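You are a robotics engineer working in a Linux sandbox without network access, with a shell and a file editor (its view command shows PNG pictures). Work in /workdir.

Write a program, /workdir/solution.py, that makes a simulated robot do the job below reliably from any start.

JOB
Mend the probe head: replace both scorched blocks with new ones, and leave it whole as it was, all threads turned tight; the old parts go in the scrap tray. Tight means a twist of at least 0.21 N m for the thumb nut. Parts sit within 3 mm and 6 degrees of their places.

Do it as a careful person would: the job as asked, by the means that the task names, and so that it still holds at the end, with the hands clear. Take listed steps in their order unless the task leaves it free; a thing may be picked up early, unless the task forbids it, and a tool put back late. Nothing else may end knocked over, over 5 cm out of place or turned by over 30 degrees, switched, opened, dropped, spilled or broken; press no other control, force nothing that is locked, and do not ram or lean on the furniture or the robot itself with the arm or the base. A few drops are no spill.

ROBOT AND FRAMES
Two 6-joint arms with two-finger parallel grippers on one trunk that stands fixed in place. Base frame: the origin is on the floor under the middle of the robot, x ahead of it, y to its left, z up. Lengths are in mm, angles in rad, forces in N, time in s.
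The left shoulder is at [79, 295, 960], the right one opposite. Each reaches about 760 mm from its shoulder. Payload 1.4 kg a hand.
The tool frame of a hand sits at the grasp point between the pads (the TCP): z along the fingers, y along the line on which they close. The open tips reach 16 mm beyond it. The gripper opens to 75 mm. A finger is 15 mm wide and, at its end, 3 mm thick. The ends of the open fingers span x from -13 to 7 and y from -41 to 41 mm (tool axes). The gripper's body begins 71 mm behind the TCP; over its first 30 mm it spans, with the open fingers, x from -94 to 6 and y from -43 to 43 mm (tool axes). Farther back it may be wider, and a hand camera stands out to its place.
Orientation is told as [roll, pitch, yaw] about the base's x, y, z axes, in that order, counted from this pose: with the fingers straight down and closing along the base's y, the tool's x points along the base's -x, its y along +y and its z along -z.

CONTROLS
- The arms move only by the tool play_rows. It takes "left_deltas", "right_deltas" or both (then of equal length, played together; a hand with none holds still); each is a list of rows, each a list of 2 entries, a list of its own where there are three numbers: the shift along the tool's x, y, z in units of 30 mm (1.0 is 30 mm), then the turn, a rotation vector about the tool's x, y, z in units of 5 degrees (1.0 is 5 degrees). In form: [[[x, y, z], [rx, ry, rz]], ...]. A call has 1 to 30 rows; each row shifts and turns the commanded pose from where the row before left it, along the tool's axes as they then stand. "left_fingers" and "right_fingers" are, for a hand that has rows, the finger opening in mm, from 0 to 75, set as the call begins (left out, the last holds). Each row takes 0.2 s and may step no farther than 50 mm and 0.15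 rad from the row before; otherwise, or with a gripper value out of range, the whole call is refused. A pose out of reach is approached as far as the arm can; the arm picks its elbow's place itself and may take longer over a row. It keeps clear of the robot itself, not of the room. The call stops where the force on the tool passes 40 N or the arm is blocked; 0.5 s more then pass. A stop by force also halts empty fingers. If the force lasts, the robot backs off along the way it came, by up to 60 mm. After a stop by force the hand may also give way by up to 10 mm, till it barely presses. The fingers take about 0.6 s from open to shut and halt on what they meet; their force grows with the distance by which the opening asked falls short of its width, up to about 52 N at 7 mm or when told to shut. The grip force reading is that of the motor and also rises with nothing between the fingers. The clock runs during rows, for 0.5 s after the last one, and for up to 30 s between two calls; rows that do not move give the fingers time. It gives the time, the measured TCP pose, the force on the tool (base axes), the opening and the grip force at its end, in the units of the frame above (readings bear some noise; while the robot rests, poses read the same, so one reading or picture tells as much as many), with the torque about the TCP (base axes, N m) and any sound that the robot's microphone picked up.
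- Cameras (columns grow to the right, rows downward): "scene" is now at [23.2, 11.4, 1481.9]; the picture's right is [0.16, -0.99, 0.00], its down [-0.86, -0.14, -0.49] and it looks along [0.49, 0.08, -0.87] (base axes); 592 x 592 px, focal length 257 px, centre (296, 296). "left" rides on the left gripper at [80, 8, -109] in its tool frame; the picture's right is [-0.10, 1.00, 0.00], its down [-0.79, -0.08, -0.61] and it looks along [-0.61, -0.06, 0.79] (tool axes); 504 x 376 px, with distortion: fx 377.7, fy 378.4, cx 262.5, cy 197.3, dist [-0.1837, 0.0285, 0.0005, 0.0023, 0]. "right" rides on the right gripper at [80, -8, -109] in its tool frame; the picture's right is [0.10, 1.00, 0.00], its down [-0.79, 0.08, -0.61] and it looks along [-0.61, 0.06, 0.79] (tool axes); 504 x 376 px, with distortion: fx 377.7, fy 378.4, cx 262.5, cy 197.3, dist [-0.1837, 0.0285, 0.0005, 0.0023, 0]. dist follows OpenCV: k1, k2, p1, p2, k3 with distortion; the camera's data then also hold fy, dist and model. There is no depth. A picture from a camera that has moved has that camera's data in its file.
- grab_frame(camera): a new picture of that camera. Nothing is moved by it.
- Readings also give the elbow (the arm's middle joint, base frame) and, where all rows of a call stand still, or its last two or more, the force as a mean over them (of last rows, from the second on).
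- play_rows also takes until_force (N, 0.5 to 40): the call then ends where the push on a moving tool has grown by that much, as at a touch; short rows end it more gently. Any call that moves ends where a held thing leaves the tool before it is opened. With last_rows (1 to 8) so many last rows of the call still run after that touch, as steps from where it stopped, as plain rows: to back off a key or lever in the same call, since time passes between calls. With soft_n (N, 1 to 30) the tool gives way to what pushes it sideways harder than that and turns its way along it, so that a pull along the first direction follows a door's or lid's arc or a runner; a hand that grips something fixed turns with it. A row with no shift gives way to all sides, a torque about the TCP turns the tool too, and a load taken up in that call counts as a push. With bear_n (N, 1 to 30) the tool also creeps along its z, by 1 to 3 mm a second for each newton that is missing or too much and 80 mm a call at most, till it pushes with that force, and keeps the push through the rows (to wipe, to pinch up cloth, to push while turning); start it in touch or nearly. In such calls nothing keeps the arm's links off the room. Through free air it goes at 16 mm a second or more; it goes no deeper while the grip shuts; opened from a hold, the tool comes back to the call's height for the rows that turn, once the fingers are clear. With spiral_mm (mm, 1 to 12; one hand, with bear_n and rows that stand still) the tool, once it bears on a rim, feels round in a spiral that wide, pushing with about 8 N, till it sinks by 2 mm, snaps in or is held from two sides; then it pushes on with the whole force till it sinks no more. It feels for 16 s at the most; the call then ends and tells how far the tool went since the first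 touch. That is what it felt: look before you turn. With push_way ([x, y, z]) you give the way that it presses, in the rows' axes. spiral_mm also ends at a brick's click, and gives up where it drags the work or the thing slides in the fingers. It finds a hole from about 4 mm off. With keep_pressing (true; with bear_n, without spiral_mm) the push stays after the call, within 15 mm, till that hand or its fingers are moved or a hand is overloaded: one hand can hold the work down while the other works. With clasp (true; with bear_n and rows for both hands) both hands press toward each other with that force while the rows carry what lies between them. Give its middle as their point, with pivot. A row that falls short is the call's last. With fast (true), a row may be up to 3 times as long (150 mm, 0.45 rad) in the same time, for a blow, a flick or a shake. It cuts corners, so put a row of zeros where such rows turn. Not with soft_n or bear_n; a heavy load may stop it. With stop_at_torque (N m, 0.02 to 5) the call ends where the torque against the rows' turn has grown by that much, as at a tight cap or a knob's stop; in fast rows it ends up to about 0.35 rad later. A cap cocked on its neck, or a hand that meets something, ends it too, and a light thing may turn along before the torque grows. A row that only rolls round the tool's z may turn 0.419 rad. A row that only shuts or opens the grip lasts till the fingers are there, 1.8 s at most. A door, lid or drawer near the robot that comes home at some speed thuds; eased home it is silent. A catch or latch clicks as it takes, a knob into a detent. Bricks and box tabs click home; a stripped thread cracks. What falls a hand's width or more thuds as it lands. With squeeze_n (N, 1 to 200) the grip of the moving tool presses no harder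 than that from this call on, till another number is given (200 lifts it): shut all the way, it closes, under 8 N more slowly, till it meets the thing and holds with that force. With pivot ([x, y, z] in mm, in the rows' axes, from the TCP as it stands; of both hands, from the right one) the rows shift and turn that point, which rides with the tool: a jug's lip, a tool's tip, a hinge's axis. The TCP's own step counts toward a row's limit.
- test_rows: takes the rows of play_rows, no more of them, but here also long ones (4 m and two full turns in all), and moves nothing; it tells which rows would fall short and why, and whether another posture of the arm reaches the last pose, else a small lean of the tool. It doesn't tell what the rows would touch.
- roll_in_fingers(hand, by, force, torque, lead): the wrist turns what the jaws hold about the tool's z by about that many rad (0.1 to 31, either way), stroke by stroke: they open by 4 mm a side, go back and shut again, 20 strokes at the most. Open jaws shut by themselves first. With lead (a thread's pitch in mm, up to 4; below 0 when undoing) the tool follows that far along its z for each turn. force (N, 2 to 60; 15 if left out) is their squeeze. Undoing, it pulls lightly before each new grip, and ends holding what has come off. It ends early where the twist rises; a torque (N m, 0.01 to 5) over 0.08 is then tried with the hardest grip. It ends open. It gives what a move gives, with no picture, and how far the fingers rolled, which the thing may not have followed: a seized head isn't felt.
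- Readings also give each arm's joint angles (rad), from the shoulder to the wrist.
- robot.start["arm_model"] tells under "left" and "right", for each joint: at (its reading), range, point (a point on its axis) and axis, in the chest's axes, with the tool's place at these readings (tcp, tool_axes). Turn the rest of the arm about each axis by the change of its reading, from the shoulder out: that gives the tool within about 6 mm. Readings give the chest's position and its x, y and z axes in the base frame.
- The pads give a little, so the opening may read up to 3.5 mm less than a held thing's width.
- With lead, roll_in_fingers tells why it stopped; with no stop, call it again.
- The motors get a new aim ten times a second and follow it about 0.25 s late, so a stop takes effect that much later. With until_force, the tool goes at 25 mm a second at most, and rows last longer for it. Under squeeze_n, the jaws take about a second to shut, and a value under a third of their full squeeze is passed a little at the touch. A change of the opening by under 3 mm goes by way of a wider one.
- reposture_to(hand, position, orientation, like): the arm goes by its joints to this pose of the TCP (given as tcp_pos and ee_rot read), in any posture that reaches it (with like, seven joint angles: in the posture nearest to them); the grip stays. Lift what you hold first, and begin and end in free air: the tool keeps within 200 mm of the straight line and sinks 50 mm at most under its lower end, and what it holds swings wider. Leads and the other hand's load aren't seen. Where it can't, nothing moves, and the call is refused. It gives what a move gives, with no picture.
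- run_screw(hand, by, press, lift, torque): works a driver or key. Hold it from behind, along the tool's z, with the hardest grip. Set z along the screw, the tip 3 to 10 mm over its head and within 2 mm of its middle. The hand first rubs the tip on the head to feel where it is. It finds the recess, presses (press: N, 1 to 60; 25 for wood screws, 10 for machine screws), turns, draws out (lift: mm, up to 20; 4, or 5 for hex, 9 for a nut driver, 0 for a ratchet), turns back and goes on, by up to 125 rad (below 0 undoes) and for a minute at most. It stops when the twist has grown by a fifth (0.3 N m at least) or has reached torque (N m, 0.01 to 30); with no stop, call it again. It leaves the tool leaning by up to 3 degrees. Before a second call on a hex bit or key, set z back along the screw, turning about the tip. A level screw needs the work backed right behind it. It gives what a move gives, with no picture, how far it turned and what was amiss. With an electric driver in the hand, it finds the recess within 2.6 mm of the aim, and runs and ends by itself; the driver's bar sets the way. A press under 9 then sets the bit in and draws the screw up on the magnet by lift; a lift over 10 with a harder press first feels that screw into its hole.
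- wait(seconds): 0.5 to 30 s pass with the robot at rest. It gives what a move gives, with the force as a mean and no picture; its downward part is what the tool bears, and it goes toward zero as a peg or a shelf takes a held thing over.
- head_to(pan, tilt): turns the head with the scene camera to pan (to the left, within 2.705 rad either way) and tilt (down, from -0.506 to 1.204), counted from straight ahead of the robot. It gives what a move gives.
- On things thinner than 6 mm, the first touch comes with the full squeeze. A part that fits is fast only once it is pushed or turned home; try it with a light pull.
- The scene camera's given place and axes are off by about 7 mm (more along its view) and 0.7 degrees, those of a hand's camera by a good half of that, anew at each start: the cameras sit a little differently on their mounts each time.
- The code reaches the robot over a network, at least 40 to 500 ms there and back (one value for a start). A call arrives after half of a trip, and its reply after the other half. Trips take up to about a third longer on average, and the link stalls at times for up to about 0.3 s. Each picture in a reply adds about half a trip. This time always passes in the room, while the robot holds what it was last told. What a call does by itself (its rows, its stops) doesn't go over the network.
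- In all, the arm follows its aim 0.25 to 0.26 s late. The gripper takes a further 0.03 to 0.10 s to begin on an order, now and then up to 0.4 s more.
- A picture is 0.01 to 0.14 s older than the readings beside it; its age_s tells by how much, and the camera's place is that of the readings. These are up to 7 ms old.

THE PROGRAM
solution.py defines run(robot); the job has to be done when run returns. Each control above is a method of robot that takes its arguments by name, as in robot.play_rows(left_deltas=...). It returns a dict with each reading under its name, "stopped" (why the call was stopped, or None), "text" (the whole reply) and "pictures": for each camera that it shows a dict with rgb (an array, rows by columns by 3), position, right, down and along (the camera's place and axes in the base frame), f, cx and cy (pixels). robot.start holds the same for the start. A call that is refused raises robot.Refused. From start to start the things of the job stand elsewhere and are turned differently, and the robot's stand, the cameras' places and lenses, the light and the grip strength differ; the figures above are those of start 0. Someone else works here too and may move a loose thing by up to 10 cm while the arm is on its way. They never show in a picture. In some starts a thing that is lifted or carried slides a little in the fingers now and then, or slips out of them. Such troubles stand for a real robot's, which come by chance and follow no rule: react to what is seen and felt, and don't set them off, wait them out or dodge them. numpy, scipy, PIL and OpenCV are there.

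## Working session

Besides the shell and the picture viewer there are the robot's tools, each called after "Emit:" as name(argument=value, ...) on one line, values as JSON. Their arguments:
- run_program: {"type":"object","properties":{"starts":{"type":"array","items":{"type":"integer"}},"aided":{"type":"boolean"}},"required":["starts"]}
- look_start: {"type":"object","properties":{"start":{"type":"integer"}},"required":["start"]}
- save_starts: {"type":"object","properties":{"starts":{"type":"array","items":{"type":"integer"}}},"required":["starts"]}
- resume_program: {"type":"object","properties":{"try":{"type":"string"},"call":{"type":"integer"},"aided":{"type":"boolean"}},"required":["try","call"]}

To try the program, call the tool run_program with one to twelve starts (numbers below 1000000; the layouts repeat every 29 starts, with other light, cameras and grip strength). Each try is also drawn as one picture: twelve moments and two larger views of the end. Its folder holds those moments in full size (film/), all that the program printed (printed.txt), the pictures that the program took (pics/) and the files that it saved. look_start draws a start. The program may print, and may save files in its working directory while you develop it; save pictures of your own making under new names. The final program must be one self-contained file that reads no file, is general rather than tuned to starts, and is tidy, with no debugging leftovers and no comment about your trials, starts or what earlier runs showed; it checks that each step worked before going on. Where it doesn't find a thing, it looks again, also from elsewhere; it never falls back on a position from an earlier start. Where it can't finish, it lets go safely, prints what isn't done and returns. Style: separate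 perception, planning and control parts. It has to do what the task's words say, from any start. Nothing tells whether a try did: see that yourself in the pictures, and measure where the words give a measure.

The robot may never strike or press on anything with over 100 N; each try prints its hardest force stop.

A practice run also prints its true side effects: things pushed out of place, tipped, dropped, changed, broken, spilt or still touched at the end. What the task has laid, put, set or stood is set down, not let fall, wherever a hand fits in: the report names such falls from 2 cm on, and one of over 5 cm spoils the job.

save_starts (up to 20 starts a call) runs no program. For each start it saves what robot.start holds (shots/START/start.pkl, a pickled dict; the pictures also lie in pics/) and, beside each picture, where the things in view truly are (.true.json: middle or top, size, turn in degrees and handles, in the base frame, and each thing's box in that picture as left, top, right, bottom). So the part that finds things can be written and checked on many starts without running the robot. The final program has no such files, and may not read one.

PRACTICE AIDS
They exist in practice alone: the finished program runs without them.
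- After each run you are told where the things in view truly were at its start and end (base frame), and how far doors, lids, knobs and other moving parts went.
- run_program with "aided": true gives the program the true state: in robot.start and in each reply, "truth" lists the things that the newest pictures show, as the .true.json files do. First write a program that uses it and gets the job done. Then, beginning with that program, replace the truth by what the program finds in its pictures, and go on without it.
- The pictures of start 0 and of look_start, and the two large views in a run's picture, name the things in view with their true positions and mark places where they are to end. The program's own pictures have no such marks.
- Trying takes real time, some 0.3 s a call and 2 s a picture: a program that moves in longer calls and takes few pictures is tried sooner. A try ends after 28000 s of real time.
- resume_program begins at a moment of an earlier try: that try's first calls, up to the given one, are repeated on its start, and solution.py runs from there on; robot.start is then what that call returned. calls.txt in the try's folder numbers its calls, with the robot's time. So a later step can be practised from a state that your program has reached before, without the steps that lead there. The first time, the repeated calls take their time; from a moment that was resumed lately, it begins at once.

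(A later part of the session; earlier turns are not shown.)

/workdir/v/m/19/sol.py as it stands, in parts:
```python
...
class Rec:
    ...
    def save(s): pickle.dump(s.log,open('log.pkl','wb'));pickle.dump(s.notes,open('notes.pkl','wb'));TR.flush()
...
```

View /workdir/v/a.png

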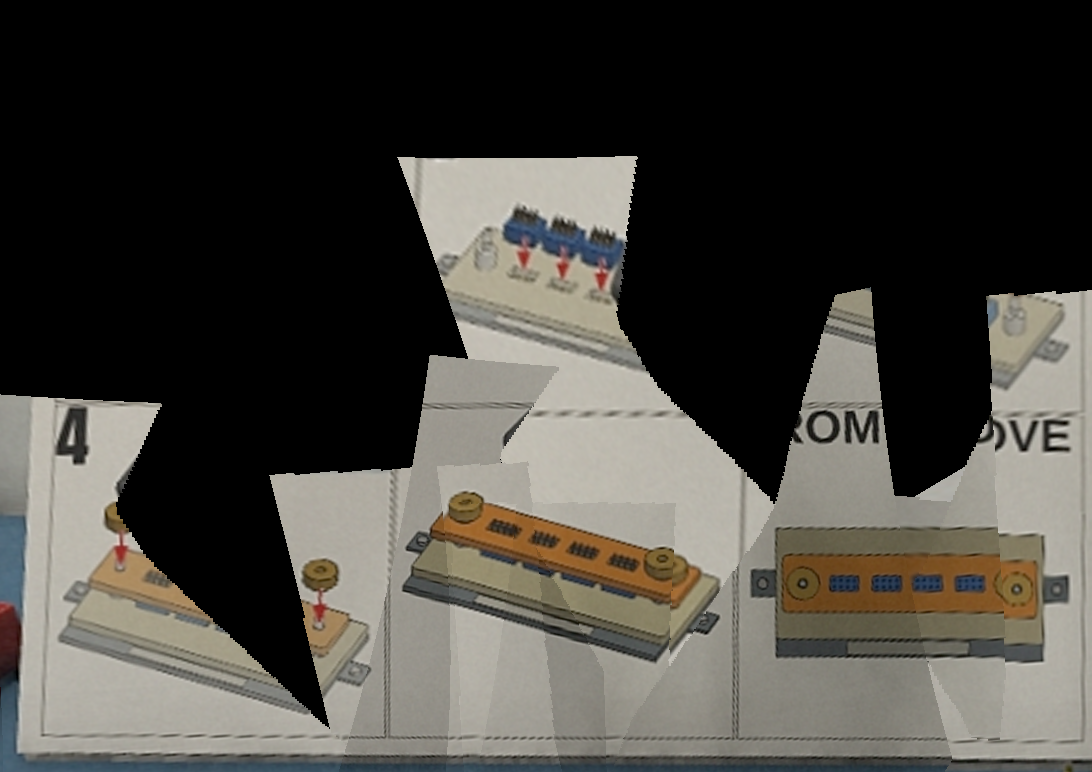

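Emit:
run_program(starts=[218,219,220,221,222,223,224,225,226,227,228,231])

```text
start 218: the program ran to its end; ended at 1104 s after 539 calls; force stops 0; side effects: none; picture: runs/032_start218/film.png
truly, at the start (base frame, mm): guard plate middle [460.0, 35.0, 757.0], turned -45.0 degrees; probe block middle [537.0, -147.0, 743.0], turned 16.0 degrees; probe block middle [446.0, 49.0, 747.0], turned -45.0 degrees; probe block middle [596.0, -146.0, 743.0], turned 17.0 degrees; probe block middle [500.0, -5.0, 747.0], turned -45.0 degrees; thumb nut middle [393.0, 102.0, 769.0], turned -45.0 degrees; thumb nut middle [526.0, -31.0, 769.0], turned -45.0 degrees; scorched block middle [419.0, 76.0, 747.0], turned -45.0 degrees; scorched block middle [473.0, 22.0, 747.0], turned -45.0 degrees; scrap tray top [270.0, 158.0, 724.0], turned -7.0 degrees; scrap tray middle [270.0, 158.0, 735.0], turned -7.0 degrees; green spares tray middle [568.0, -138.0, 728.0], turned -74.0 degrees; leaflet middle [642.0, 168.0, 853.0], turned -32.0 degrees
truly, at the end (base frame, mm): guard plate middle [459.0, 35.0, 757.0], turned -45.0 degrees; probe block middle [419.0, 76.0, 747.0], turned 135.0 degrees; probe block middle [446.0, 49.0, 747.0], turned -45.0 degrees; probe block middle [473.0, 22.0, 747.0], turned -45.0 degrees; probe block middle [500.0, -5.0, 747.0], turned -45.0 degrees; thumb nut middle [393.0, 102.0, 769.0], turned -82.0 degrees; thumb nut middle [526.0, -31.0, 769.0], turned 13.0 degrees; scorched block middle [272.0, 179.0, 743.0], turned -22.0 degrees; scorched block middle [267.0, 128.0, 743.0], turned -82.0 degrees; scrap tray top [271.0, 158.0, 724.0], turned -7.0 degrees; scrap tray middle [271.0, 158.0, 735.0], turned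 -7.0 degrees; mailer right outer wall middle [-18.0, 499.0, 721.0], turned to 0.0 degrees (shut 90.0, open 0.0); mailer right front ear middle [-88.0, 439.0, 721.0], turned to -0.0 degrees (shut 90.0, open 0.0); mailer right lid wing middle [100.0, 643.0, 721.0], turned to 0.0 degrees (shut 90.0, open 0.0)
truly, parts that move: mailer right outer wall turns from 90 (shut) to 0 (open) degrees: 0 at the start, 0 to 0 on the way, 0 at the end; mailer right back ear turns from 90 (shut) to 0 (open) degrees: 0 at the start, 0 to 0 on the way, 0 at the end; mailer right front ear turns from 90 (shut) to 0 (open) degrees: -0 at the start, -0 to -0 on the way, -0 at the end; mailer right lid wing turns from 90 (shut) to 0 (open) degrees: 0 at the start, 0 to 0 on the way, 0 at the end; mailer right inner wall turns from 90 (shut) to 0 (open) degrees: 0 at the start, 0 to 0 on the way, 0 at the end; mailer right wall top turns from 90 (shut) to 0 (open) degrees: 0 at the start, 0 to 0 on the way, 0 at the end
The probe head is mended.

start 219: the program ran to its end; ended at 1034 s after 515 calls; force stops 0; side effects: none; picture: runs/032_start219/film.png
truly, at the start (base frame, mm): guard plate middle [460.0, -35.0, 757.0], turned -45.0 degrees; probe block middle [722.0, -171.0, 743.0], turned 82.0 degrees; probe block middle [446.0, -22.0, 747.0], turned -45.0 degrees; probe block middle [704.0, -100.0, 743.0], turned 88.0 degrees; probe block middle [500.0, -76.0, 747.0], turned -45.0 degrees; thumb nut middle [393.0, 31.0, 769.0], turned -45.0 degrees; thumb nut middle [526.0, -102.0, 769.0], turned -45.0 degrees; scorched block middle [419.0, 5.0, 747.0], turned -45.0 degrees; scorched block middle [473.0, -49.0, 747.0], turned -45.0 degrees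; scrap tray top [269.0, 124.0, 724.0], turned -47.0 degrees; scrap tray middle [269.0, 124.0, 735.0], turned -47.0 degrees; leaflet middle [497.0, 197.0, 853.0], turned -51.0 degrees
truly, at the end (base frame, mm): guard plate middle [460.0, -35.0, 757.0], turned -45.0 degrees; probe block middle [473.0, -49.0, 747.0], turned -45.0 degrees; probe block middle [446.0, -22.0, 747.0], turned -45.0 degrees; probe block middle [419.0, 5.0, 747.0], turned 135.0 degrees; probe block middle [500.0, -76.0, 747.0], turned -45.0 degrees; thumb nut middle [393.0, 31.0, 769.0], turned 122.0 degrees; thumb nut middle [526.0, -102.0, 769.0], turned 145.0 degrees; scorched block middle [247.0, 115.0, 743.0], turned -93.0 degrees; scorched block middle [293.0, 126.0, 743.0], turned 148.0 degrees; scrap tray top [269.0, 124.0, 724.0], turned -47.0 degrees; scrap tray middle [269.0, 124.0, 735.0], turned -47.0 degrees; mailer right lid wing middle [100.0, 573.0, 721.0], turned to 0.0 degrees (shut 90.0, open 0.0); leaflet middle [497.0, 197.0, 853.0], turned -51.0 degrees; mailer right front ear middle [-88.0, 368.0, 721.0], turned to -0.0 degrees (shut 90.0, open 0.0); mailer back wall middle [-47.0, 589.0, 721.0], turned to -0.0 degrees (shut 90.0, open 0.0); mailer middle [-113.0, 523.0, 721.0], turned -45.0 degrees
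truly, parts that move: mailer right lid wing turns from 90 (shut) to 0 (open) degrees: 0 at the start, 0 to 0 on the way, 0 at the end; mailer right front ear turns from 90 (shut) to 0 (open) degrees: -0 at the start, -0 to -0 on the way, -0 at the end; mailer back wall turns from 90 (shut) to 0 (open) degrees: -0 at the start, -0 to -0 on the way, -0 at the end
The probe head is mended.

start 220: the program ran to its end; ended at 1221 s after 590 calls; force stops 0; side effects: none; picture: runs/032_start220/film.png
truly, at the start (base frame, mm): guard plate middle [460.0, -35.0, 757.0], turned -45.0 degrees; probe block middle [677.0, -173.0, 743.0], turned 66.0 degrees; probe block middle [446.0, -22.0, 747.0], turned -45.0 degrees; probe block middle [715.0, -204.0, 743.0], turned 100.0 degrees; probe block middle [500.0, -76.0, 747.0], turned -45.0 degrees; thumb nut middle [393.0, 31.0, 769.0], turned -45.0 degrees; thumb nut middle [526.0, -102.0, 769.0], turned -45.0 degrees; scorched block middle [419.0, 5.0, 747.0], turned -45.0 degrees; scorched block middle [473.0, -49.0, 747.0], turned -45.0 degrees; scrap tray top [270.0, 139.0, 724.0], turned -73.0 degrees; scrap tray middle [270.0, 139.0, 735.0], turned -73.0 degrees; leaflet middle [657.0, 105.0, 853.0], turned -44.0 degrees
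truly, at the end (base frame, mm): guard plate middle [459.0, -35.0, 757.0], turned -45.0 degrees; probe block middle [419.0, 5.0, 747.0], turned -45.0 degrees; probe block middle [446.0, -22.0, 747.0], turned -45.0 degrees; probe block middle [473.0, -49.0, 747.0], turned -45.0 degrees; probe block middle [500.0, -76.0, 747.0], turned -45.0 degrees; thumb nut middle [393.0, 31.0, 769.0], turned -46.0 degrees; thumb nut middle [526.0, -102.0, 769.0], turned -55.0 degrees; scorched block middle [301.0, 140.0, 743.0], turned -28.0 degrees; scorched block middle [243.0, 120.0, 743.0], turned 62.0 degrees; scrap tray top [270.0, 139.0, 724.0], turned -73.0 degrees; scrap tray middle [270.0, 139.0, 735.0], turned -73.0 degrees; mailer right lid wing middle [100.0, 573.0, 721.0], turned to 0.0 degrees (shut 90.0, open 0.0); mailer right front ear middle [-88.0, 368.0, 721.0], turned to -0.0 degrees (shut 90.0, open 0.0); mailer back wall middle [-47.0, 589.0, 721.0], turned to -0.0 degrees (shut 90.0, open 0.0)
truly, parts that move: mailer right back ear turns from 90 (shut) to 0 (open) degrees: 0 at the start, 0 to 0 on the way, 0 at the end; mailer right lid wing turns from 90 (shut) to 0 (open) degrees: 0 at the start, 0 to 0 on the way, 0 at the end; mailer right front ear turns from 90 (shut) to 0 (open) degrees: -0 at the start, -0 to -0 on the way, -0 at the end; mailer back wall turns from 90 (shut) to 0 (open) degrees: -0 at the start, -0 to -0 on the way, -0 at the end; mailer right inner wall turns from 90 (shut) to 0 (open) degrees: 0 at the start, 0 to 0 on the way, 0 at the end; mailer right wall top turns from 90 (shut) to 0 (open) degrees: 0 at the start, 0 to 0 on the way, 0 at the end; mailer right outer wall turns from 90 (shut) to 0 (open) degrees: 0 at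 the start, 0 to 0 on the way, 0 at the end
Could not screw the right thumb nut on tight: the right thumb nut slipped out of the fingers.
The probe head is mended.

start 221: the program ran to its end; ended at 988 s after 551 calls; force stops 0; side effects: none; picture: runs/032_start221/film.png
truly, at the start (base frame, mm): guard plate middle [460.0, 35.0, 757.0], turned -45.0 degrees; probe block middle [564.0, -154.0, 743.0], turned -150.0 degrees; probe block middle [446.0, 49.0, 747.0], turned -45.0 degrees; probe block middle [626.0, -191.0, 743.0], turned -65.0 degrees; probe block middle [500.0, -5.0, 747.0], turned -45.0 degrees; thumb nut middle [393.0, 102.0, 769.0], turned -45.0 degrees; thumb nut middle [526.0, -31.0, 769.0], turned -45.0 degrees; scorched block middle [419.0, 76.0, 747.0], turned -45.0 degrees; scorched block middle [473.0, 22.0, 747.0], turned -45.0 degrees; scrap tray top [302.0, 227.0, 724.0], turned -70.0 degrees; scrap tray middle [302.0, 227.0, 735.0], turned -70.0 degrees; leaflet middle [596.0, 286.0, 853.0], turned -37.0 degrees; green spares tray middle [603.0, -169.0, 728.0], turned -74.0 degrees
truly, at the end (base frame, mm): guard plate middle [460.0, 35.0, 757.0], turned -45.0 degrees; probe block middle [473.0, 22.0, 747.0], turned 135.0 degrees; probe block middle [446.0, 49.0, 747.0], turned -45.0 degrees; probe block middle [419.0, 76.0, 747.0], turned -46.0 degrees; probe block middle [500.0, -5.0, 747.0], turned -45.0 degrees; thumb nut middle [393.0, 102.0, 769.0], turned -171.0 degrees; thumb nut middle [526.0, -31.0, 769.0], turned 87.0 degrees; scorched block middle [278.0, 238.0, 743.0], turned -115.0 degrees; scorched block middle [336.0, 226.0, 743.0], turned 66.0 degrees; scrap tray top [302.0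, 227.0, 724.0], turned -70.0 degrees; scrap tray middle [302.0, 227.0, 735.0], turned -70.0 degrees; mailer right outer wall middle [-18.0, 499.0, 721.0], turned to 0.0 degrees (shut 90.0, open 0.0); mailer right front ear middle [-88.0, 439.0, 721.0], turned to -0.0 degrees (shut 90.0, open 0.0); mailer right lid wing middle [100.0, 643.0, 721.0], turned to 0.0 degrees (shut 90.0, open 0.0); leaflet middle [596.0, 286.0, 853.0], turned -37.0 degrees
truly, parts that move: mailer right outer wall turns from 90 (shut) to 0 (open) degrees: 0 at the start, 0 to 0 on the way, 0 at the end; mailer right back ear turns from 90 (shut) to 0 (open) degrees: 0 at the start, 0 to 0 on the way, 0 at the end; mailer right front ear turns from 90 (shut) to 0 (open) degrees: -0 at the start, -0 to -0 on the way, -0 at the end; mailer right lid wing turns from 90 (shut) to 0 (open) degrees: 0 at the start, 0 to 0 on the way, 0 at the end; mailer right inner wall turns from 90 (shut) to 0 (open) degrees: 0 at the start, 0 to 0 on the way, 0 at the end; mailer right wall top turns from 90 (shut) to 0 (open) degrees: 0 at the start, 0 to 0 on the way, 0 at the end
Could not screw the left thumb nut on tight: the left thumb nut is no longer where it was.
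The probe head is mended.

start 222: the program ran to its end; ended at 926 s after 548 calls; force stops 0; side effects: none; picture: runs/032_start222/film.png
truly, at the start (base frame, mm): guard plate middle [424.0, 71.0, 757.0], turned -45.0 degrees; probe block middle [643.0, -70.0, 743.0], turned 175.0 degrees; probe block middle [411.0, 84.0, 747.0], turned -45.0 degrees; probe block middle [676.0, -18.0, 743.0], turned 88.0 degrees; probe block middle [465.0, 30.0, 747.0], turned -45.0 degrees; thumb nut middle [358.0, 137.0, 769.0], turned -45.0 degrees; thumb nut middle [491.0, 4.0, 769.0], turned -45.0 degrees; scorched block middle [384.0, 111.0, 747.0], turned -45.0 degrees; scorched block middle [438.0, 57.0, 747.0], turned -45.0 degrees; scrap tray top [238.0, 251.0, 724.0], turned -35.0 degrees; scrap tray middle [238.0, 251.0, 735.0], turned -35.0 degrees; leaflet middle [524.0, 308.0, 853.0], turned -50.0 degrees
truly, at the end (base frame, mm): guard plate middle [424.0, 71.0, 757.0], turned -45.0 degrees; probe block middle [384.0, 111.0, 747.0], turned 135.0 degrees; thumb nut middle [358.0, 137.0, 769.0], turned 156.0 degrees; thumb nut middle [491.0, 4.0, 769.0], turned 4.0 degrees; scorched block middle [249.0, 271.0, 743.0], turned -79.0 degrees; scorched block middle [234.0, 218.0, 743.0], turned 71.0 degrees; scrap tray top [238.0, 251.0, 724.0], turned -35.0 degrees; scrap tray middle [238.0, 251.0, 735.0], turned -35.0 degrees; leaflet middle [524.0, 308.0, 853.0], turned -50.0 degrees; mailer right outer wall middle [-53.0, 534.0, 721.0], turned to 0.0 degrees (shut 90.0, open 0.0)
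truly, parts that move: mailer right inner wall turns from 90 (shut) to 0 (open) degrees: 0 at the start, 0 to 0 on the way, 0 at the end; mailer right wall top turns from 90 (shut) to 0 (open) degrees: 0 at the start, 0 to 0 on the way, 0 at the end; mailer right outer wall turns from 90 (shut) to 0 (open) degrees: 0 at the start, 0 to 0 on the way, 0 at the end; mailer right back ear turns from 90 (shut) to 0 (open) degrees: 0 at the start, 0 to 0 on the way, 0 at the end; mailer right front ear turns from 90 (shut) to 0 (open) degrees: -0 at the start, -0 to -0 on the way, -0 at the end; mailer right lid wing turns from 90 (shut) to 0 (open) degrees: 0 at the start, 0 to 0 on the way, 0 at the end
The probe head is mended.

start 223: the program ran to its end; ended at 1122 s after 526 calls; force stops 0; side effects: none; picture: runs/032_start223/film.png
truly, at the start (base frame, mm): guard plate middle [460.0, 35.0, 757.0], turned -45.0 degrees; probe block middle [560.0, -142.0, 743.0], turned 14.0 degrees; probe block middle [446.0, 49.0, 747.0], turned -45.0 degrees; probe block middle [620.0, -104.0, 743.0], turned 138.0 degrees; probe block middle [500.0, -5.0, 747.0], turned -45.0 degrees; thumb nut middle [393.0, 102.0, 769.0], turned -45.0 degrees; thumb nut middle [526.0, -31.0, 769.0], turned -45.0 degrees; scorched block middle [419.0, 76.0, 747.0], turned -45.0 degrees; scorched block middle [473.0, 22.0, 747.0], turned -45.0 degrees; scrap tray top [286.0, 144.0, 724.0], turned -31.0 degrees; scrap tray middle [286.0, 144.0, 735.0], turned -31.0 degrees; leaflet middle [526.0, 279.0, 853.0], turned -40.0 degrees
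truly, at the end (base frame, mm): guard plate middle [460.0, 35.0, 757.0], turned -45.0 degrees; probe block middle [473.0, 22.0, 747.0], turned -45.0 degrees; probe block middle [446.0, 49.0, 747.0], turned -45.0 degrees; probe block middle [419.0, 76.0, 747.0], turned 135.0 degrees; probe block middle [500.0, -5.0, 747.0], turned -45.0 degrees; thumb nut middle [393.0, 102.0, 769.0], turned 68.0 degrees; thumb nut middle [526.0, -31.0, 769.0], turned 4.0 degrees; scorched block middle [284.0, 171.0, 743.0], turned -45.0 degrees; scorched block middle [271.0, 119.0, 743.0], turned -135.0 degrees; scrap tray top [286.0, 144.0, 724.0], turned -31.0 degrees; scrap tray middle [286.0, 144.0, 735.0], turned -31.0 degrees; leaflet middle [526.0, 279.0, 853.0], turned -40.0 degrees; mailer right front ear middle [-88.0, 439.0, 721.0], turned to -0.0 degrees (shut 90.0, open 0.0); mailer right lid wing middle [100.0, 643.0, 721.0], turned to 0.0 degrees (shut 90.0, open 0.0)
truly, parts that move: mailer right outer wall turns from 90 (shut) to 0 (open) degrees: 0 at the start, 0 to 0 on the way, 0 at the end; mailer right back ear turns from 90 (shut) to 0 (open) degrees: 0 at the start, 0 to 0 on the way, 0 at the end; mailer right front ear turns from 90 (shut) to 0 (open) degrees: -0 at the start, -0 to -0 on the way, -0 at the end; mailer right lid wing turns from 90 (shut) to 0 (open) degrees: 0 at the start, 0 to 0 on the way, 0 at the end; mailer right inner wall turns from 90 (shut) to 0 (open) degrees: 0 at the start, 0 to 0 on the way, 0 at the end
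Could not scrap the block from socket 3: the block from socket 3 is no longer where it was.
The probe head is mended.

start 224: the program ran to its end; ended at 1056 s after 561 calls; force stops 2, the hardest at 40 N; side effects: none; picture: runs/032_start224/film.png
truly, at the start (base frame, mm): guard plate middle [460.0, 35.0, 757.0], turned -45.0 degrees; probe block middle [674.0, -163.0, 743.0], turned -8.0 degrees; probe block middle [446.0, 49.0, 747.0], turned -45.0 degrees; probe block middle [698.0, -64.0, 743.0], turned -147.0 degrees; probe block middle [500.0, -5.0, 747.0], turned -45.0 degrees; thumb nut middle [393.0, 102.0, 769.0], turned -45.0 degrees; thumb nut middle [526.0, -31.0, 769.0], turned -45.0 degrees; scorched block middle [419.0, 76.0, 747.0], turned -45.0 degrees; scorched block middle [473.0, 22.0, 747.0], turned -45.0 degrees; scrap tray top [255.0, 216.0, 724.0], turned -57.0 degrees; scrap tray middle [255.0, 216.0, 735.0], turned -57.0 degrees; leaflet middle [550.0, 292.0, 853.0], turned -47.0 degrees; green spares tray middle [665.0, -109.0, 728.0], turned -7.0 degrees
truly, at the end (base frame, mm): guard plate middle [461.0, 35.0, 757.0], turned -45.0 degrees; probe block middle [419.0, 76.0, 747.0], turned 136.0 degrees; probe block middle [446.0, 49.0, 747.0], turned -45.0 degrees; probe block middle [473.0, 22.0, 747.0], turned -45.0 degrees; probe block middle [500.0, -5.0, 747.0], turned -45.0 degrees; thumb nut middle [393.0, 102.0, 769.0], turned 17.0 degrees; thumb nut middle [526.0, -31.0, 769.0], turned -10.0 degrees; scorched block middle [272.0, 227.0, 743.0], turned 48.0 degrees; scorched block middle [231.0, 200.0, 743.0], turned -71.0 degrees; scrap tray top [255.0, 216.0, 724.0], turned -57.0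 degrees; scrap tray middle [255.0, 216.0, 735.0], turned -57.0 degrees; leaflet middle [550.0, 292.0, 853.0], turned -47.0 degrees; mailer right outer wall middle [-18.0, 499.0, 721.0], turned to 0.0 degrees (shut 90.0, open 0.0); mailer right front ear middle [-88.0, 439.0, 721.0], turned to -0.0 degrees (shut 90.0, open 0.0); mailer right lid wing middle [100.0, 643.0, 721.0], turned to 0.0 degrees (shut 90.0, open 0.0)
truly, parts that move: mailer right outer wall turns from 90 (shut) to 0 (open) degrees: 0 at the start, 0 to 0 on the way, 0 at the end; mailer right back ear turns from 90 (shut) to 0 (open) degrees: 0 at the start, 0 to 0 on the way, 0 at the end; mailer right front ear turns from 90 (shut) to 0 (open) degrees: -0 at the start, -0 to -0 on the way, -0 at the end; mailer right lid wing turns from 90 (shut) to 0 (open) degrees: 0 at the start, 0 to 0 on the way, 0 at the end; mailer right inner wall turns from 90 (shut) to 0 (open) degrees: 0 at the start, 0 to 0 on the way, 0 at the end; mailer right wall top turns from 90 (shut) to 0 (open) degrees: 0 at the start, 0 to 0 on the way, 0 at the end
Could not screw the right thumb nut on tight: the right hand was stopped: stopped in row 3 (right hand): the force on the tool passed its limit at 40 N (the readings are from after the stop); the commanded pose is now the measured one.
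The probe head is mended.

start 225: the program ran to its end; ended at 1097 s after 528 calls; force stops 0; side effects: none; picture: runs/032_start225/film.png
truly, at the start (base frame, mm): guard plate middle [424.0, 0.0, 757.0], turned -45.0 degrees; probe block middle [515.0, -185.0, 743.0], turned -66.0 degrees; probe block middle [411.0, 13.0, 747.0], turned -45.0 degrees; probe block middle [603.0, -170.0, 743.0], turned -69.0 degrees; probe block middle [465.0, -40.0, 747.0], turned -45.0 degrees; thumb nut middle [358.0, 66.0, 769.0], turned -45.0 degrees; thumb nut middle [491.0, -67.0, 769.0], turned -45.0 degrees; scorched block middle [384.0, 40.0, 747.0], turned -45.0 degrees; scorched block middle [438.0, -14.0, 747.0], turned -45.0 degrees; scrap tray top [200.0, 116.0, 724.0], turned -43.0 degrees; scrap tray middle [200.0, 116.0, 735.0], turned -43.0 degrees; green spares tray middle [549.0, -194.0, 728.0], turned -66.0 degrees; leaflet middle [627.0, 125.0, 853.0], turned -32.0 degrees
truly, at the end (base frame, mm): guard plate middle [423.0, 0.0, 757.0], turned -45.0 degrees; probe block middle [384.0, 40.0, 747.0], turned 135.0 degrees; probe block middle [411.0, 13.0, 747.0], turned -45.0 degrees; probe block middle [438.0, -14.0, 747.0], turned 135.0 degrees; probe block middle [465.0, -40.0, 747.0], turned -45.0 degrees; thumb nut middle [358.0, 66.0, 769.0], turned 178.0 degrees; thumb nut middle [491.0, -67.0, 769.0], turned -128.0 degrees; scorched block middle [238.0, 146.0, 743.0], turned 60.0 degrees; scorched block middle [205.0, 116.0, 743.0], turned 32.0 degrees; scrap tray top [200.0, 116.0, 724.0], turned -43.0 degrees; scrap tray middle [200.0, 116.0, 735.0], turned -43.0 degrees; mailer right back ear middle [7.0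, 533.0, 721.0], turned to 0.0 degrees (shut 90.0, open 0.0); mailer right outer wall middle [-53.0, 463.0, 721.0], turned to 0.0 degrees (shut 90.0, open 0.0); mailer right lid wing middle [64.0, 608.0, 721.0], turned to 0.0 degrees (shut 90.0, open 0.0); mailer right front ear middle [-123.0, 404.0, 721.0], turned to -0.0 degrees (shut 90.0, open 0.0)
truly, parts that move: mailer right back ear turns from 90 (shut) to 0 (open) degrees: 0 at the start, 0 to 0 on the way, 0 at the end; mailer right outer wall turns from 90 (shut) to 0 (open) degrees: 0 at the start, 0 to 0 on the way, 0 at the end; mailer right lid wing turns from 90 (shut) to 0 (open) degrees: 0 at the start, 0 to 0 on the way, 0 at the end; mailer right front ear turns from 90 (shut) to 0 (open) degrees: -0 at the start, -0 to -0 on the way, -0 at the end; mailer right inner wall turns from 90 (shut) to 0 (open) degrees: 0 at the start, 0 to 0 on the way, 0 at the end; mailer right wall top turns from 90 (shut) to 0 (open) degrees: 0 at the start, 0 to 0 on the way, 0 at the end
Could not scrap the block from socket 3: there is no place to set the block from socket 3 down.
The probe head is mended.

start 226: the program ran to its end; ended at 983 s after 533 calls; force stops 0; side effects: none; picture: runs/032_start226/film.png
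truly, at the start (base frame, mm): guard plate middle [300.0, -300.0, 757.0], turned -90.0 degrees; probe block middle [239.0, -489.0, 743.0], turned -11.0 degrees; probe block middle [300.0, -281.0, 747.0], turned -90.0 degrees; probe block middle [297.0, -471.0, 743.0], turned 3.0 degrees; probe block middle [300.0, -357.0, 747.0], turned -90.0 degrees; thumb nut middle [300.0, -206.0, 769.0], turned -90.0 degrees; thumb nut middle [300.0, -394.0, 769.0], turned -90.0 degrees; scorched block middle [300.0, -243.0, 747.0], turned -90.0 degrees; scorched block middle [300.0, -319.0, 747.0], turned -90.0 degrees; scrap tray top [263.0, -48.0, 724.0], turned -79.0 degrees; scrap tray middle [263.0, -48.0, 735.0], turned -79.0 degrees; leaflet middle [545.0, -338.0, 853.0], turned -76.0 degrees; fuse carton middle [230.0, 185.0, 728.0], turned -95.0 degrees; screw carton middle [330.0, 188.0, 728.0], turned -87.0 degrees; green spares tray middle [271.0, -495.0, 728.0], turned -101.0 degrees; mailer right inner wall middle [290.0, 296.0, 721.0], turned to 0.0 degrees (shut 90.0, open 0.0)
truly, at the end (base frame, mm): guard plate middle [299.0, -300.0, 757.0], turned -90.0 degrees; probe block middle [300.0, -243.0, 747.0], turned -89.0 degrees; probe block middle [300.0, -281.0, 747.0], turned -90.0 degrees; probe block middle [300.0, -319.0, 747.0], turned -89.0 degrees; probe block middle [300.0, -357.0, 747.0], turned -90.0 degrees; thumb nut middle [300.0, -206.0, 769.0], turned 62.0 degrees; thumb nut middle [300.0, -394.0, 769.0], turned -117.0 degrees; scorched block middle [284.0, -51.0, 743.0], turned 101.0 degrees; scorched block middle [247.0, -66.0, 743.0], turned -79.0 degrees; scrap tray top [263.0, -48.0, 724.0], turned -79.0 degrees; mailer right front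 ear middle [198.0, 373.0, 721.0], turned to -0.0 degrees (shut 90.0, open 0.0); mailer right wall top middle [290.0, 330.0, 721.0], turned to 0.0 degrees (shut 90.0, open 0.0); mailer right outer wall middle [290.0, 365.0, 721.0], turned to 0.0 degrees (shut 90.0, open 0.0); mailer right inner wall middle [290.0, 296.0, 721.0], turned to 0.0 degrees (shut 90.0, open 0.0); fuse carton middle [230.0, 185.0, 728.0], turned -95.0 degrees; green spares tray middle [271.0, -495.0, 728.0], turned -101.0 degrees
truly, parts that move: mailer right inner wall turns from 90 (shut) to 0 (open) degrees: 0 at the start, 0 to 0 on the way, 0 at the end; mailer right front ear turns from 90 (shut) to 0 (open) degrees: -0 at the start, -0 to -0 on the way, -0 at the end; mailer right wall top turns from 90 (shut) to 0 (open) degrees: 0 at the start, 0 to 0 on the way, 0 at the end; mailer right outer wall turns from 90 (shut) to 0 (open) degrees: 0 at the start, 0 to 0 on the way, 0 at the end; mailer front wall turns from 90 (shut) to 0 (open) degrees: 0 at the start, 0 to 0 on the way, 0 at the end
Could not fit the spare block 1: the spare block 1 is not in its seat.
Could not fit the spare block 1: the spare block 1 is not in its seat.
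The probe head is mended.

start 227: the program ran to its end; ended at 910 s after 493 calls; force stops 0; side effects: none; picture: runs/032_start227/film.png
truly, at the start (base frame, mm): guard plate middle [500.0, -50.0, 757.0], turned -90.0 degrees; probe block middle [398.0, -308.0, 743.0], turned 57.0 degrees; probe block middle [500.0, -31.0, 747.0], turned -90.0 degrees; probe block middle [467.0, -294.0, 743.0], turned -39.0 degrees; probe block middle [500.0, -107.0, 747.0], turned -90.0 degrees; thumb nut middle [500.0, 44.0, 769.0], turned -90.0 degrees; thumb nut middle [500.0, -144.0, 769.0], turned -90.0 degrees; scorched block middle [500.0, 7.0, 747.0], turned -90.0 degrees; scorched block middle [500.0, -69.0, 747.0], turned -90.0 degrees; scrap tray top [531.0, 178.0, 724.0], turned -91.0 degrees; green spares tray middle [447.0, -323.0, 728.0], turned -76.0 degrees; scrap tray middle [531.0, 178.0, 735.0], turned -91.0 degrees
truly, at the end (base frame, mm): guard plate middle [500.0, -51.0, 757.0], turned -90.0 degrees; probe block middle [500.0, -69.0, 747.0], turned 90.0 degrees; probe block middle [500.0, -31.0, 747.0], turned -90.0 degrees; probe block middle [500.0, 7.0, 747.0], turned 91.0 degrees; probe block middle [500.0, -107.0, 747.0], turned -90.0 degrees; thumb nut middle [500.0, 44.0, 769.0], turned 177.0 degrees; thumb nut middle [500.0, -144.0, 769.0], turned -147.0 degrees; scorched block middle [562.0, 184.0, 743.0], turned 28.0 degrees; scorched block middle [523.0, 162.0, 743.0], turned 28.0 degrees; scrap tray top [531.0, 178.0, 724.0], turned -91.0 degrees; green spares tray middle [447.0, -323.0, 728.0], turned -76.0 degrees; fuse carton middle [430.0, 435.0, 728.0], turned -95.0 degrees; screw carton middle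 [530.0, 438.0, 728.0], turned -87.0 degrees; scrap tray middle [531.0, 178.0, 735.0], turned -91.0 degrees
truly, parts that move: mailer right inner wall turns from 90 (shut) to 0 (open) degrees: 0 at the start, 0 to 0 on the way, 0 at the end
Could not put the guard plate back: the fingers met something on their way down to the guard plate.
The probe head is mended.

start 228: the program ran to its end; ended at 996 s after 554 calls; force stops 0; side effects: none; picture: runs/032_start228/film.png
truly, at the start (base frame, mm): guard plate middle [460.0, -35.0, 757.0], turned -45.0 degrees; probe block middle [621.0, -248.0, 743.0], turned -178.0 degrees; probe block middle [446.0, -22.0, 747.0], turned -45.0 degrees; probe block middle [651.0, -187.0, 743.0], turned 60.0 degrees; probe block middle [500.0, -76.0, 747.0], turned -45.0 degrees; thumb nut middle [393.0, 31.0, 769.0], turned -45.0 degrees; thumb nut middle [526.0, -102.0, 769.0], turned -45.0 degrees; scorched block middle [419.0, 5.0, 747.0], turned -45.0 degrees; scorched block middle [473.0, -49.0, 747.0], turned -45.0 degrees; scrap tray top [227.0, 124.0, 724.0], turned -80.0 degrees; scrap tray middle [227.0, 124.0, 735.0], turned -80.0 degrees; leaflet middle [642.0, 78.0, 853.0], turned -47.0 degrees; green spares tray middle [632.0, -213.0, 728.0], turned -36.0 degrees
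truly, at the end (base frame, mm): guard plate middle [460.0, -35.0, 757.0], turned -45.0 degrees; probe block middle [419.0, 5.0, 747.0], turned 135.0 degrees; probe block middle [446.0, -22.0, 747.0], turned -45.0 degrees; probe block middle [473.0, -49.0, 747.0], turned -45.0 degrees; probe block middle [500.0, -76.0, 747.0], turned -45.0 degrees; thumb nut middle [393.0, 31.0, 769.0], turned 118.0 degrees; thumb nut middle [526.0, -102.0, 769.0], turned -36.0 degrees; scorched block middle [258.0, 130.0, 743.0], turned 85.0 degrees; scorched block middle [224.0, 148.0, 743.0], turned 175.0 degrees; scrap tray top [227.0, 124.0, 724.0], turned -80.0 degrees; scrap tray middle [227.0, 124.0, 735.0], turned -80.0 degrees; mailer right lid wing middle [100.0, 573.0, 721.0], turned to 0.0 degrees (shut 90.0, open 0.0); mailer right front ear middle [-88.0, 368.0, 721.0], turned to -0.0 degrees (shut 90.0, open 0.0); mailer back wall middle [-47.0, 589.0, 721.0], turned to -0.0 degrees (shut 90.0, open 0.0)
truly, parts that move: mailer right lid wing turns from 90 (shut) to 0 (open) degrees: 0 at the start, 0 to 0 on the way, 0 at the end; mailer right front ear turns from 90 (shut) to 0 (open) degrees: -0 at the start, -0 to -0 on the way, -0 at the end; mailer back wall turns from 90 (shut) to 0 (open) degrees: -0 at the start, -0 to -0 on the way, -0 at the end; mailer right inner wall turns from 90 (shut) to 0 (open) degrees: 0 at the start, 0 to 0 on the way, 0 at the end; mailer right wall top turns from 90 (shut) to 0 (open) degrees: 0 at the start, 0 to 0 on the way, 0 at the end; mailer right back ear turns from 90 (shut) to 0 (open) degrees: 0 at the start, 0 to 0 on the way, 0 at the end; mailer right outer wall turns from 90 (shut) to 0 (open) degrees: 0 at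 the start, 0 to 0 on the way, 0 at the end
The probe head is mended.

start 231: the program ran to its end; ended at 999 s after 505 calls; force stops 0; side effects: none; picture: runs/032_start231/film.png
truly, at the start (base frame, mm): guard plate middle [495.0, -71.0, 757.0], turned -45.0 degrees; probe block middle [621.0, -264.0, 743.0], turned 148.0 degrees; probe block middle [482.0, -57.0, 747.0], turned -45.0 degrees; probe block middle [667.0, -168.0, 743.0], turned 179.0 degrees; probe block middle [535.0, -111.0, 747.0], turned -45.0 degrees; thumb nut middle [429.0, -4.0, 769.0], turned -45.0 degrees; thumb nut middle [561.0, -137.0, 769.0], turned -45.0 degrees; scorched block middle [455.0, -31.0, 747.0], turned -45.0 degrees; scorched block middle [508.0, -84.0, 747.0], turned -45.0 degrees; scrap tray top [401.0, 137.0, 724.0], turned -66.0 degrees; scrap tray middle [401.0, 137.0, 735.0], turned -66.0 degrees
truly, at the end (base frame, mm): guard plate middle [495.0, -71.0, 757.0], turned -45.0 degrees; probe block middle [455.0, -31.0, 747.0], turned -45.0 degrees; probe block middle [482.0, -57.0, 747.0], turned -45.0 degrees; probe block middle [508.0, -84.0, 747.0], turned 135.0 degrees; probe block middle [535.0, -111.0, 747.0], turned -45.0 degrees; thumb nut middle [429.0, -4.0, 769.0], turned 8.0 degrees; thumb nut middle [561.0, -137.0, 769.0], turned 93.0 degrees; scorched block middle [378.0, 112.0, 743.0], turned -51.0 degrees; scorched block middle [415.0, 134.0, 743.0], turned 39.0 degrees; scrap tray top [401.0, 137.0, 724.0], turned -66.0 degrees; mailer right lid wing middle [135.0, 537.0, 721.0], turned to 0.0 degrees (shut 90.0, open 0.0); scrap tray middle [401.0, 137.0, 735.0], turned -66.0 degrees; mailer back wall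 middle [-12.0, 554.0, 721.0], turned to -0.0 degrees (shut 90.0, open 0.0); mailer lid middle [53.0, 618.0, 721.0], turned to -0.0 degrees (shut 90.0, open 0.0); mailer middle [-78.0, 488.0, 721.0], turned -45.0 degrees; mailer tuck flap middle [115.0, 680.0, 721.0], turned to -0.0 degrees (shut 90.0, open 0.0)
truly, parts that move: mailer right lid wing turns from 90 (shut) to 0 (open) degrees: 0 at the start, 0 to 0 on the way, 0 at the end; mailer back wall turns from 90 (shut) to 0 (open) degrees: -0 at the start, -0 to -0 on the way, -0 at the end; mailer lid turns from 90 (shut) to 0 (open) degrees: -0 at the start, -0 to -0 on the way, -0 at the end; mailer tuck flap turns from 90 (shut) to 0 (open) degrees: -0 at the start, -0 to -0 on the way, -0 at the end; mailer right inner wall turns from 90 (shut) to 0 (open) degrees: 0 at the start, 0 to 0 on the way, 0 at the end; mailer right outer wall turns from 90 (shut) to 0 (open) degrees: 0 at the start, 0 to 0 on the way, 0 at the end; mailer right wall top turns from 90 (shut) to 0 (open) degrees: 0 at the start, 0 to 0 on the way, 0 at the end; mailer right back ear turns from 90 (shut) to 0 (open) degrees: 0 at the start, 0 to 0 on the way, 0 at the end
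The probe head is mended.
```

```bash
cd /workdir && cmp solution.py old/final_031.py && echo same; ls runs/ | tail -15; ls runs/032_start222; ls runs/032_start222/pics | tail -30; tail -40 runs/032_start222/printed.txt
```

```text
same
031_start216
031_start217
032_start218
032_start219
032_start220
032_start221
032_start222
032_start223
032_start224
032_start225
032_start226
032_start227
032_start228
032_start231
m
calls.txt
film
film.png
pics
printed.txt
solution.py
460_left.json
460_left.png
471_left.json
471_left.png
482_left.json
482_left.png
490_left.json
490_left.png
500_left.json
500_left.png
503_left.json
503_left.png
512_left.json
512_left.png
526_right.json
526_right.png
533_right.json
533_right.png
538_right.json
538_right.png
558_right.json
558_right.png
568_right.json
568_right.png
579_right.json
579_right.png
588_right.json
588_right.png
600_right.json
600_right.png
The probe head is mended.
```

View /workdir/runs/032_start222/film.png

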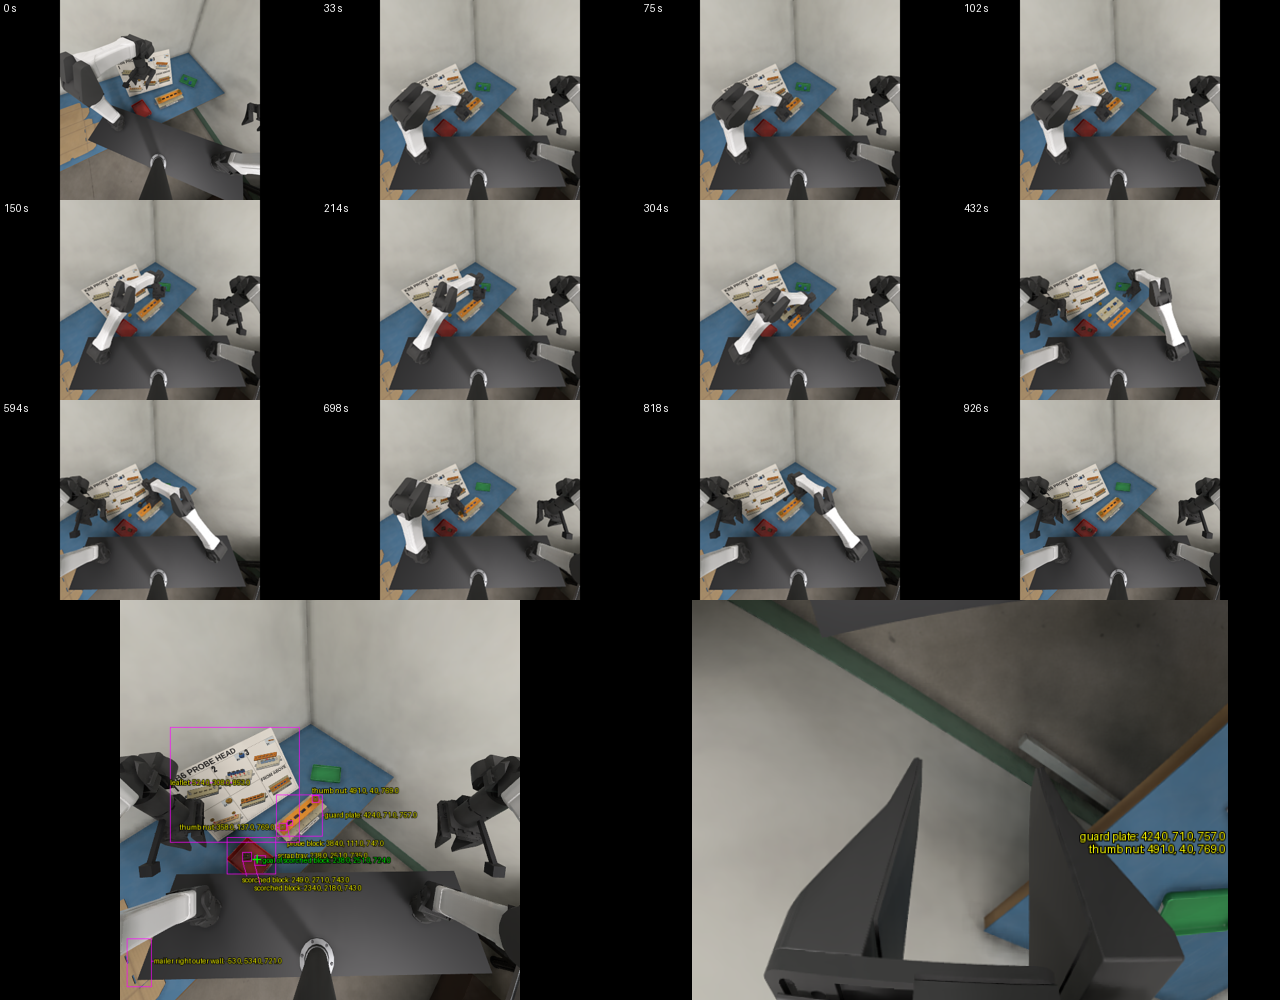

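```bash
cd /workdir && ls runs/032_start222/pics/*.png | wc -l; python - <<'E'
from PIL import Image, ImageDraw
import glob,os
fs=sorted(glob.glob('runs/032_start222/pics/*.png'))[-20:]
W,H=378,282
im=Image.new('RGB',(W*5,H*4))
for i,f in enumerate(fs):
    a=Image.open(f).convert('RGB').resize((W,H))
    ImageDraw.Draw(a).text((4,4),os.path.basename(f),fill=(255,255,0))
    im.paste(a,((i%5)*W,(i//5)*H))
im.save('/tmp/m222.png')
E
```

```text
68
```

View /tmp/m222.png

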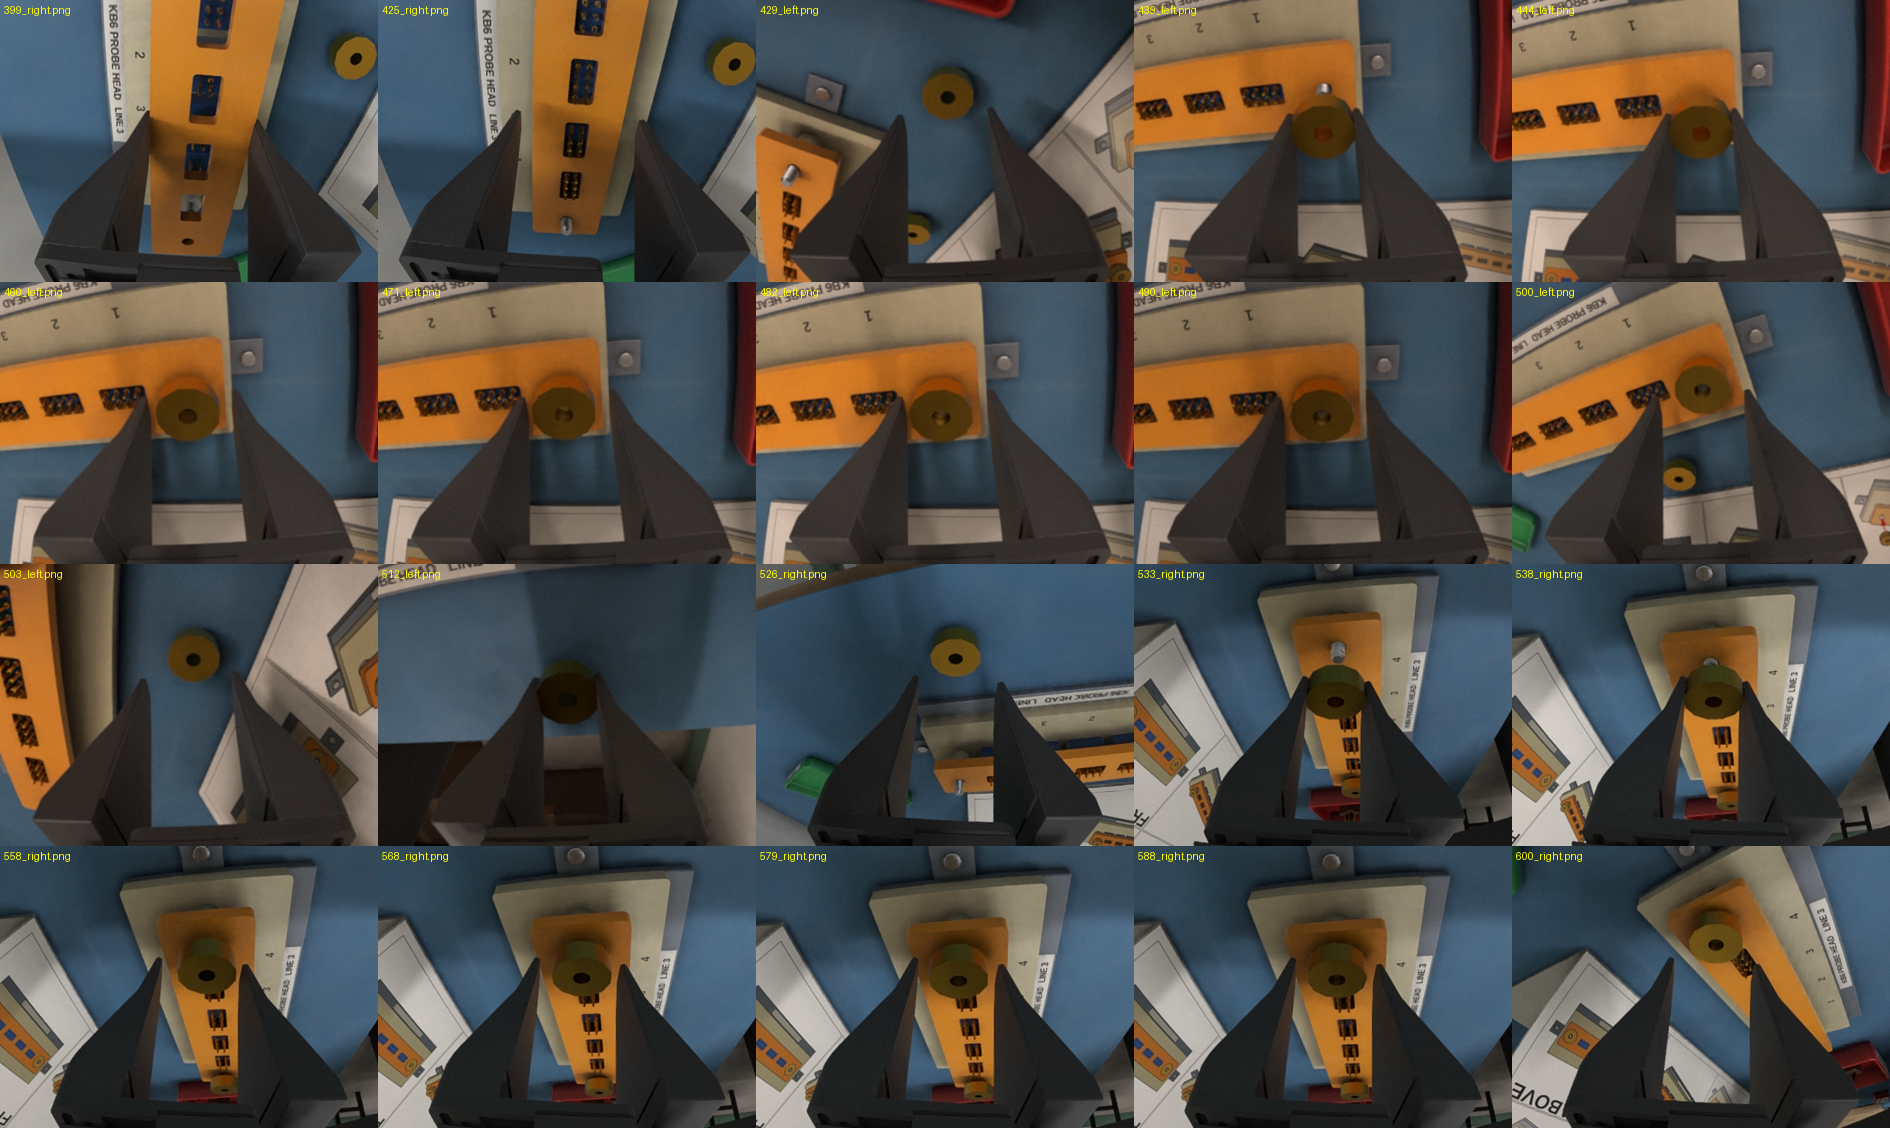

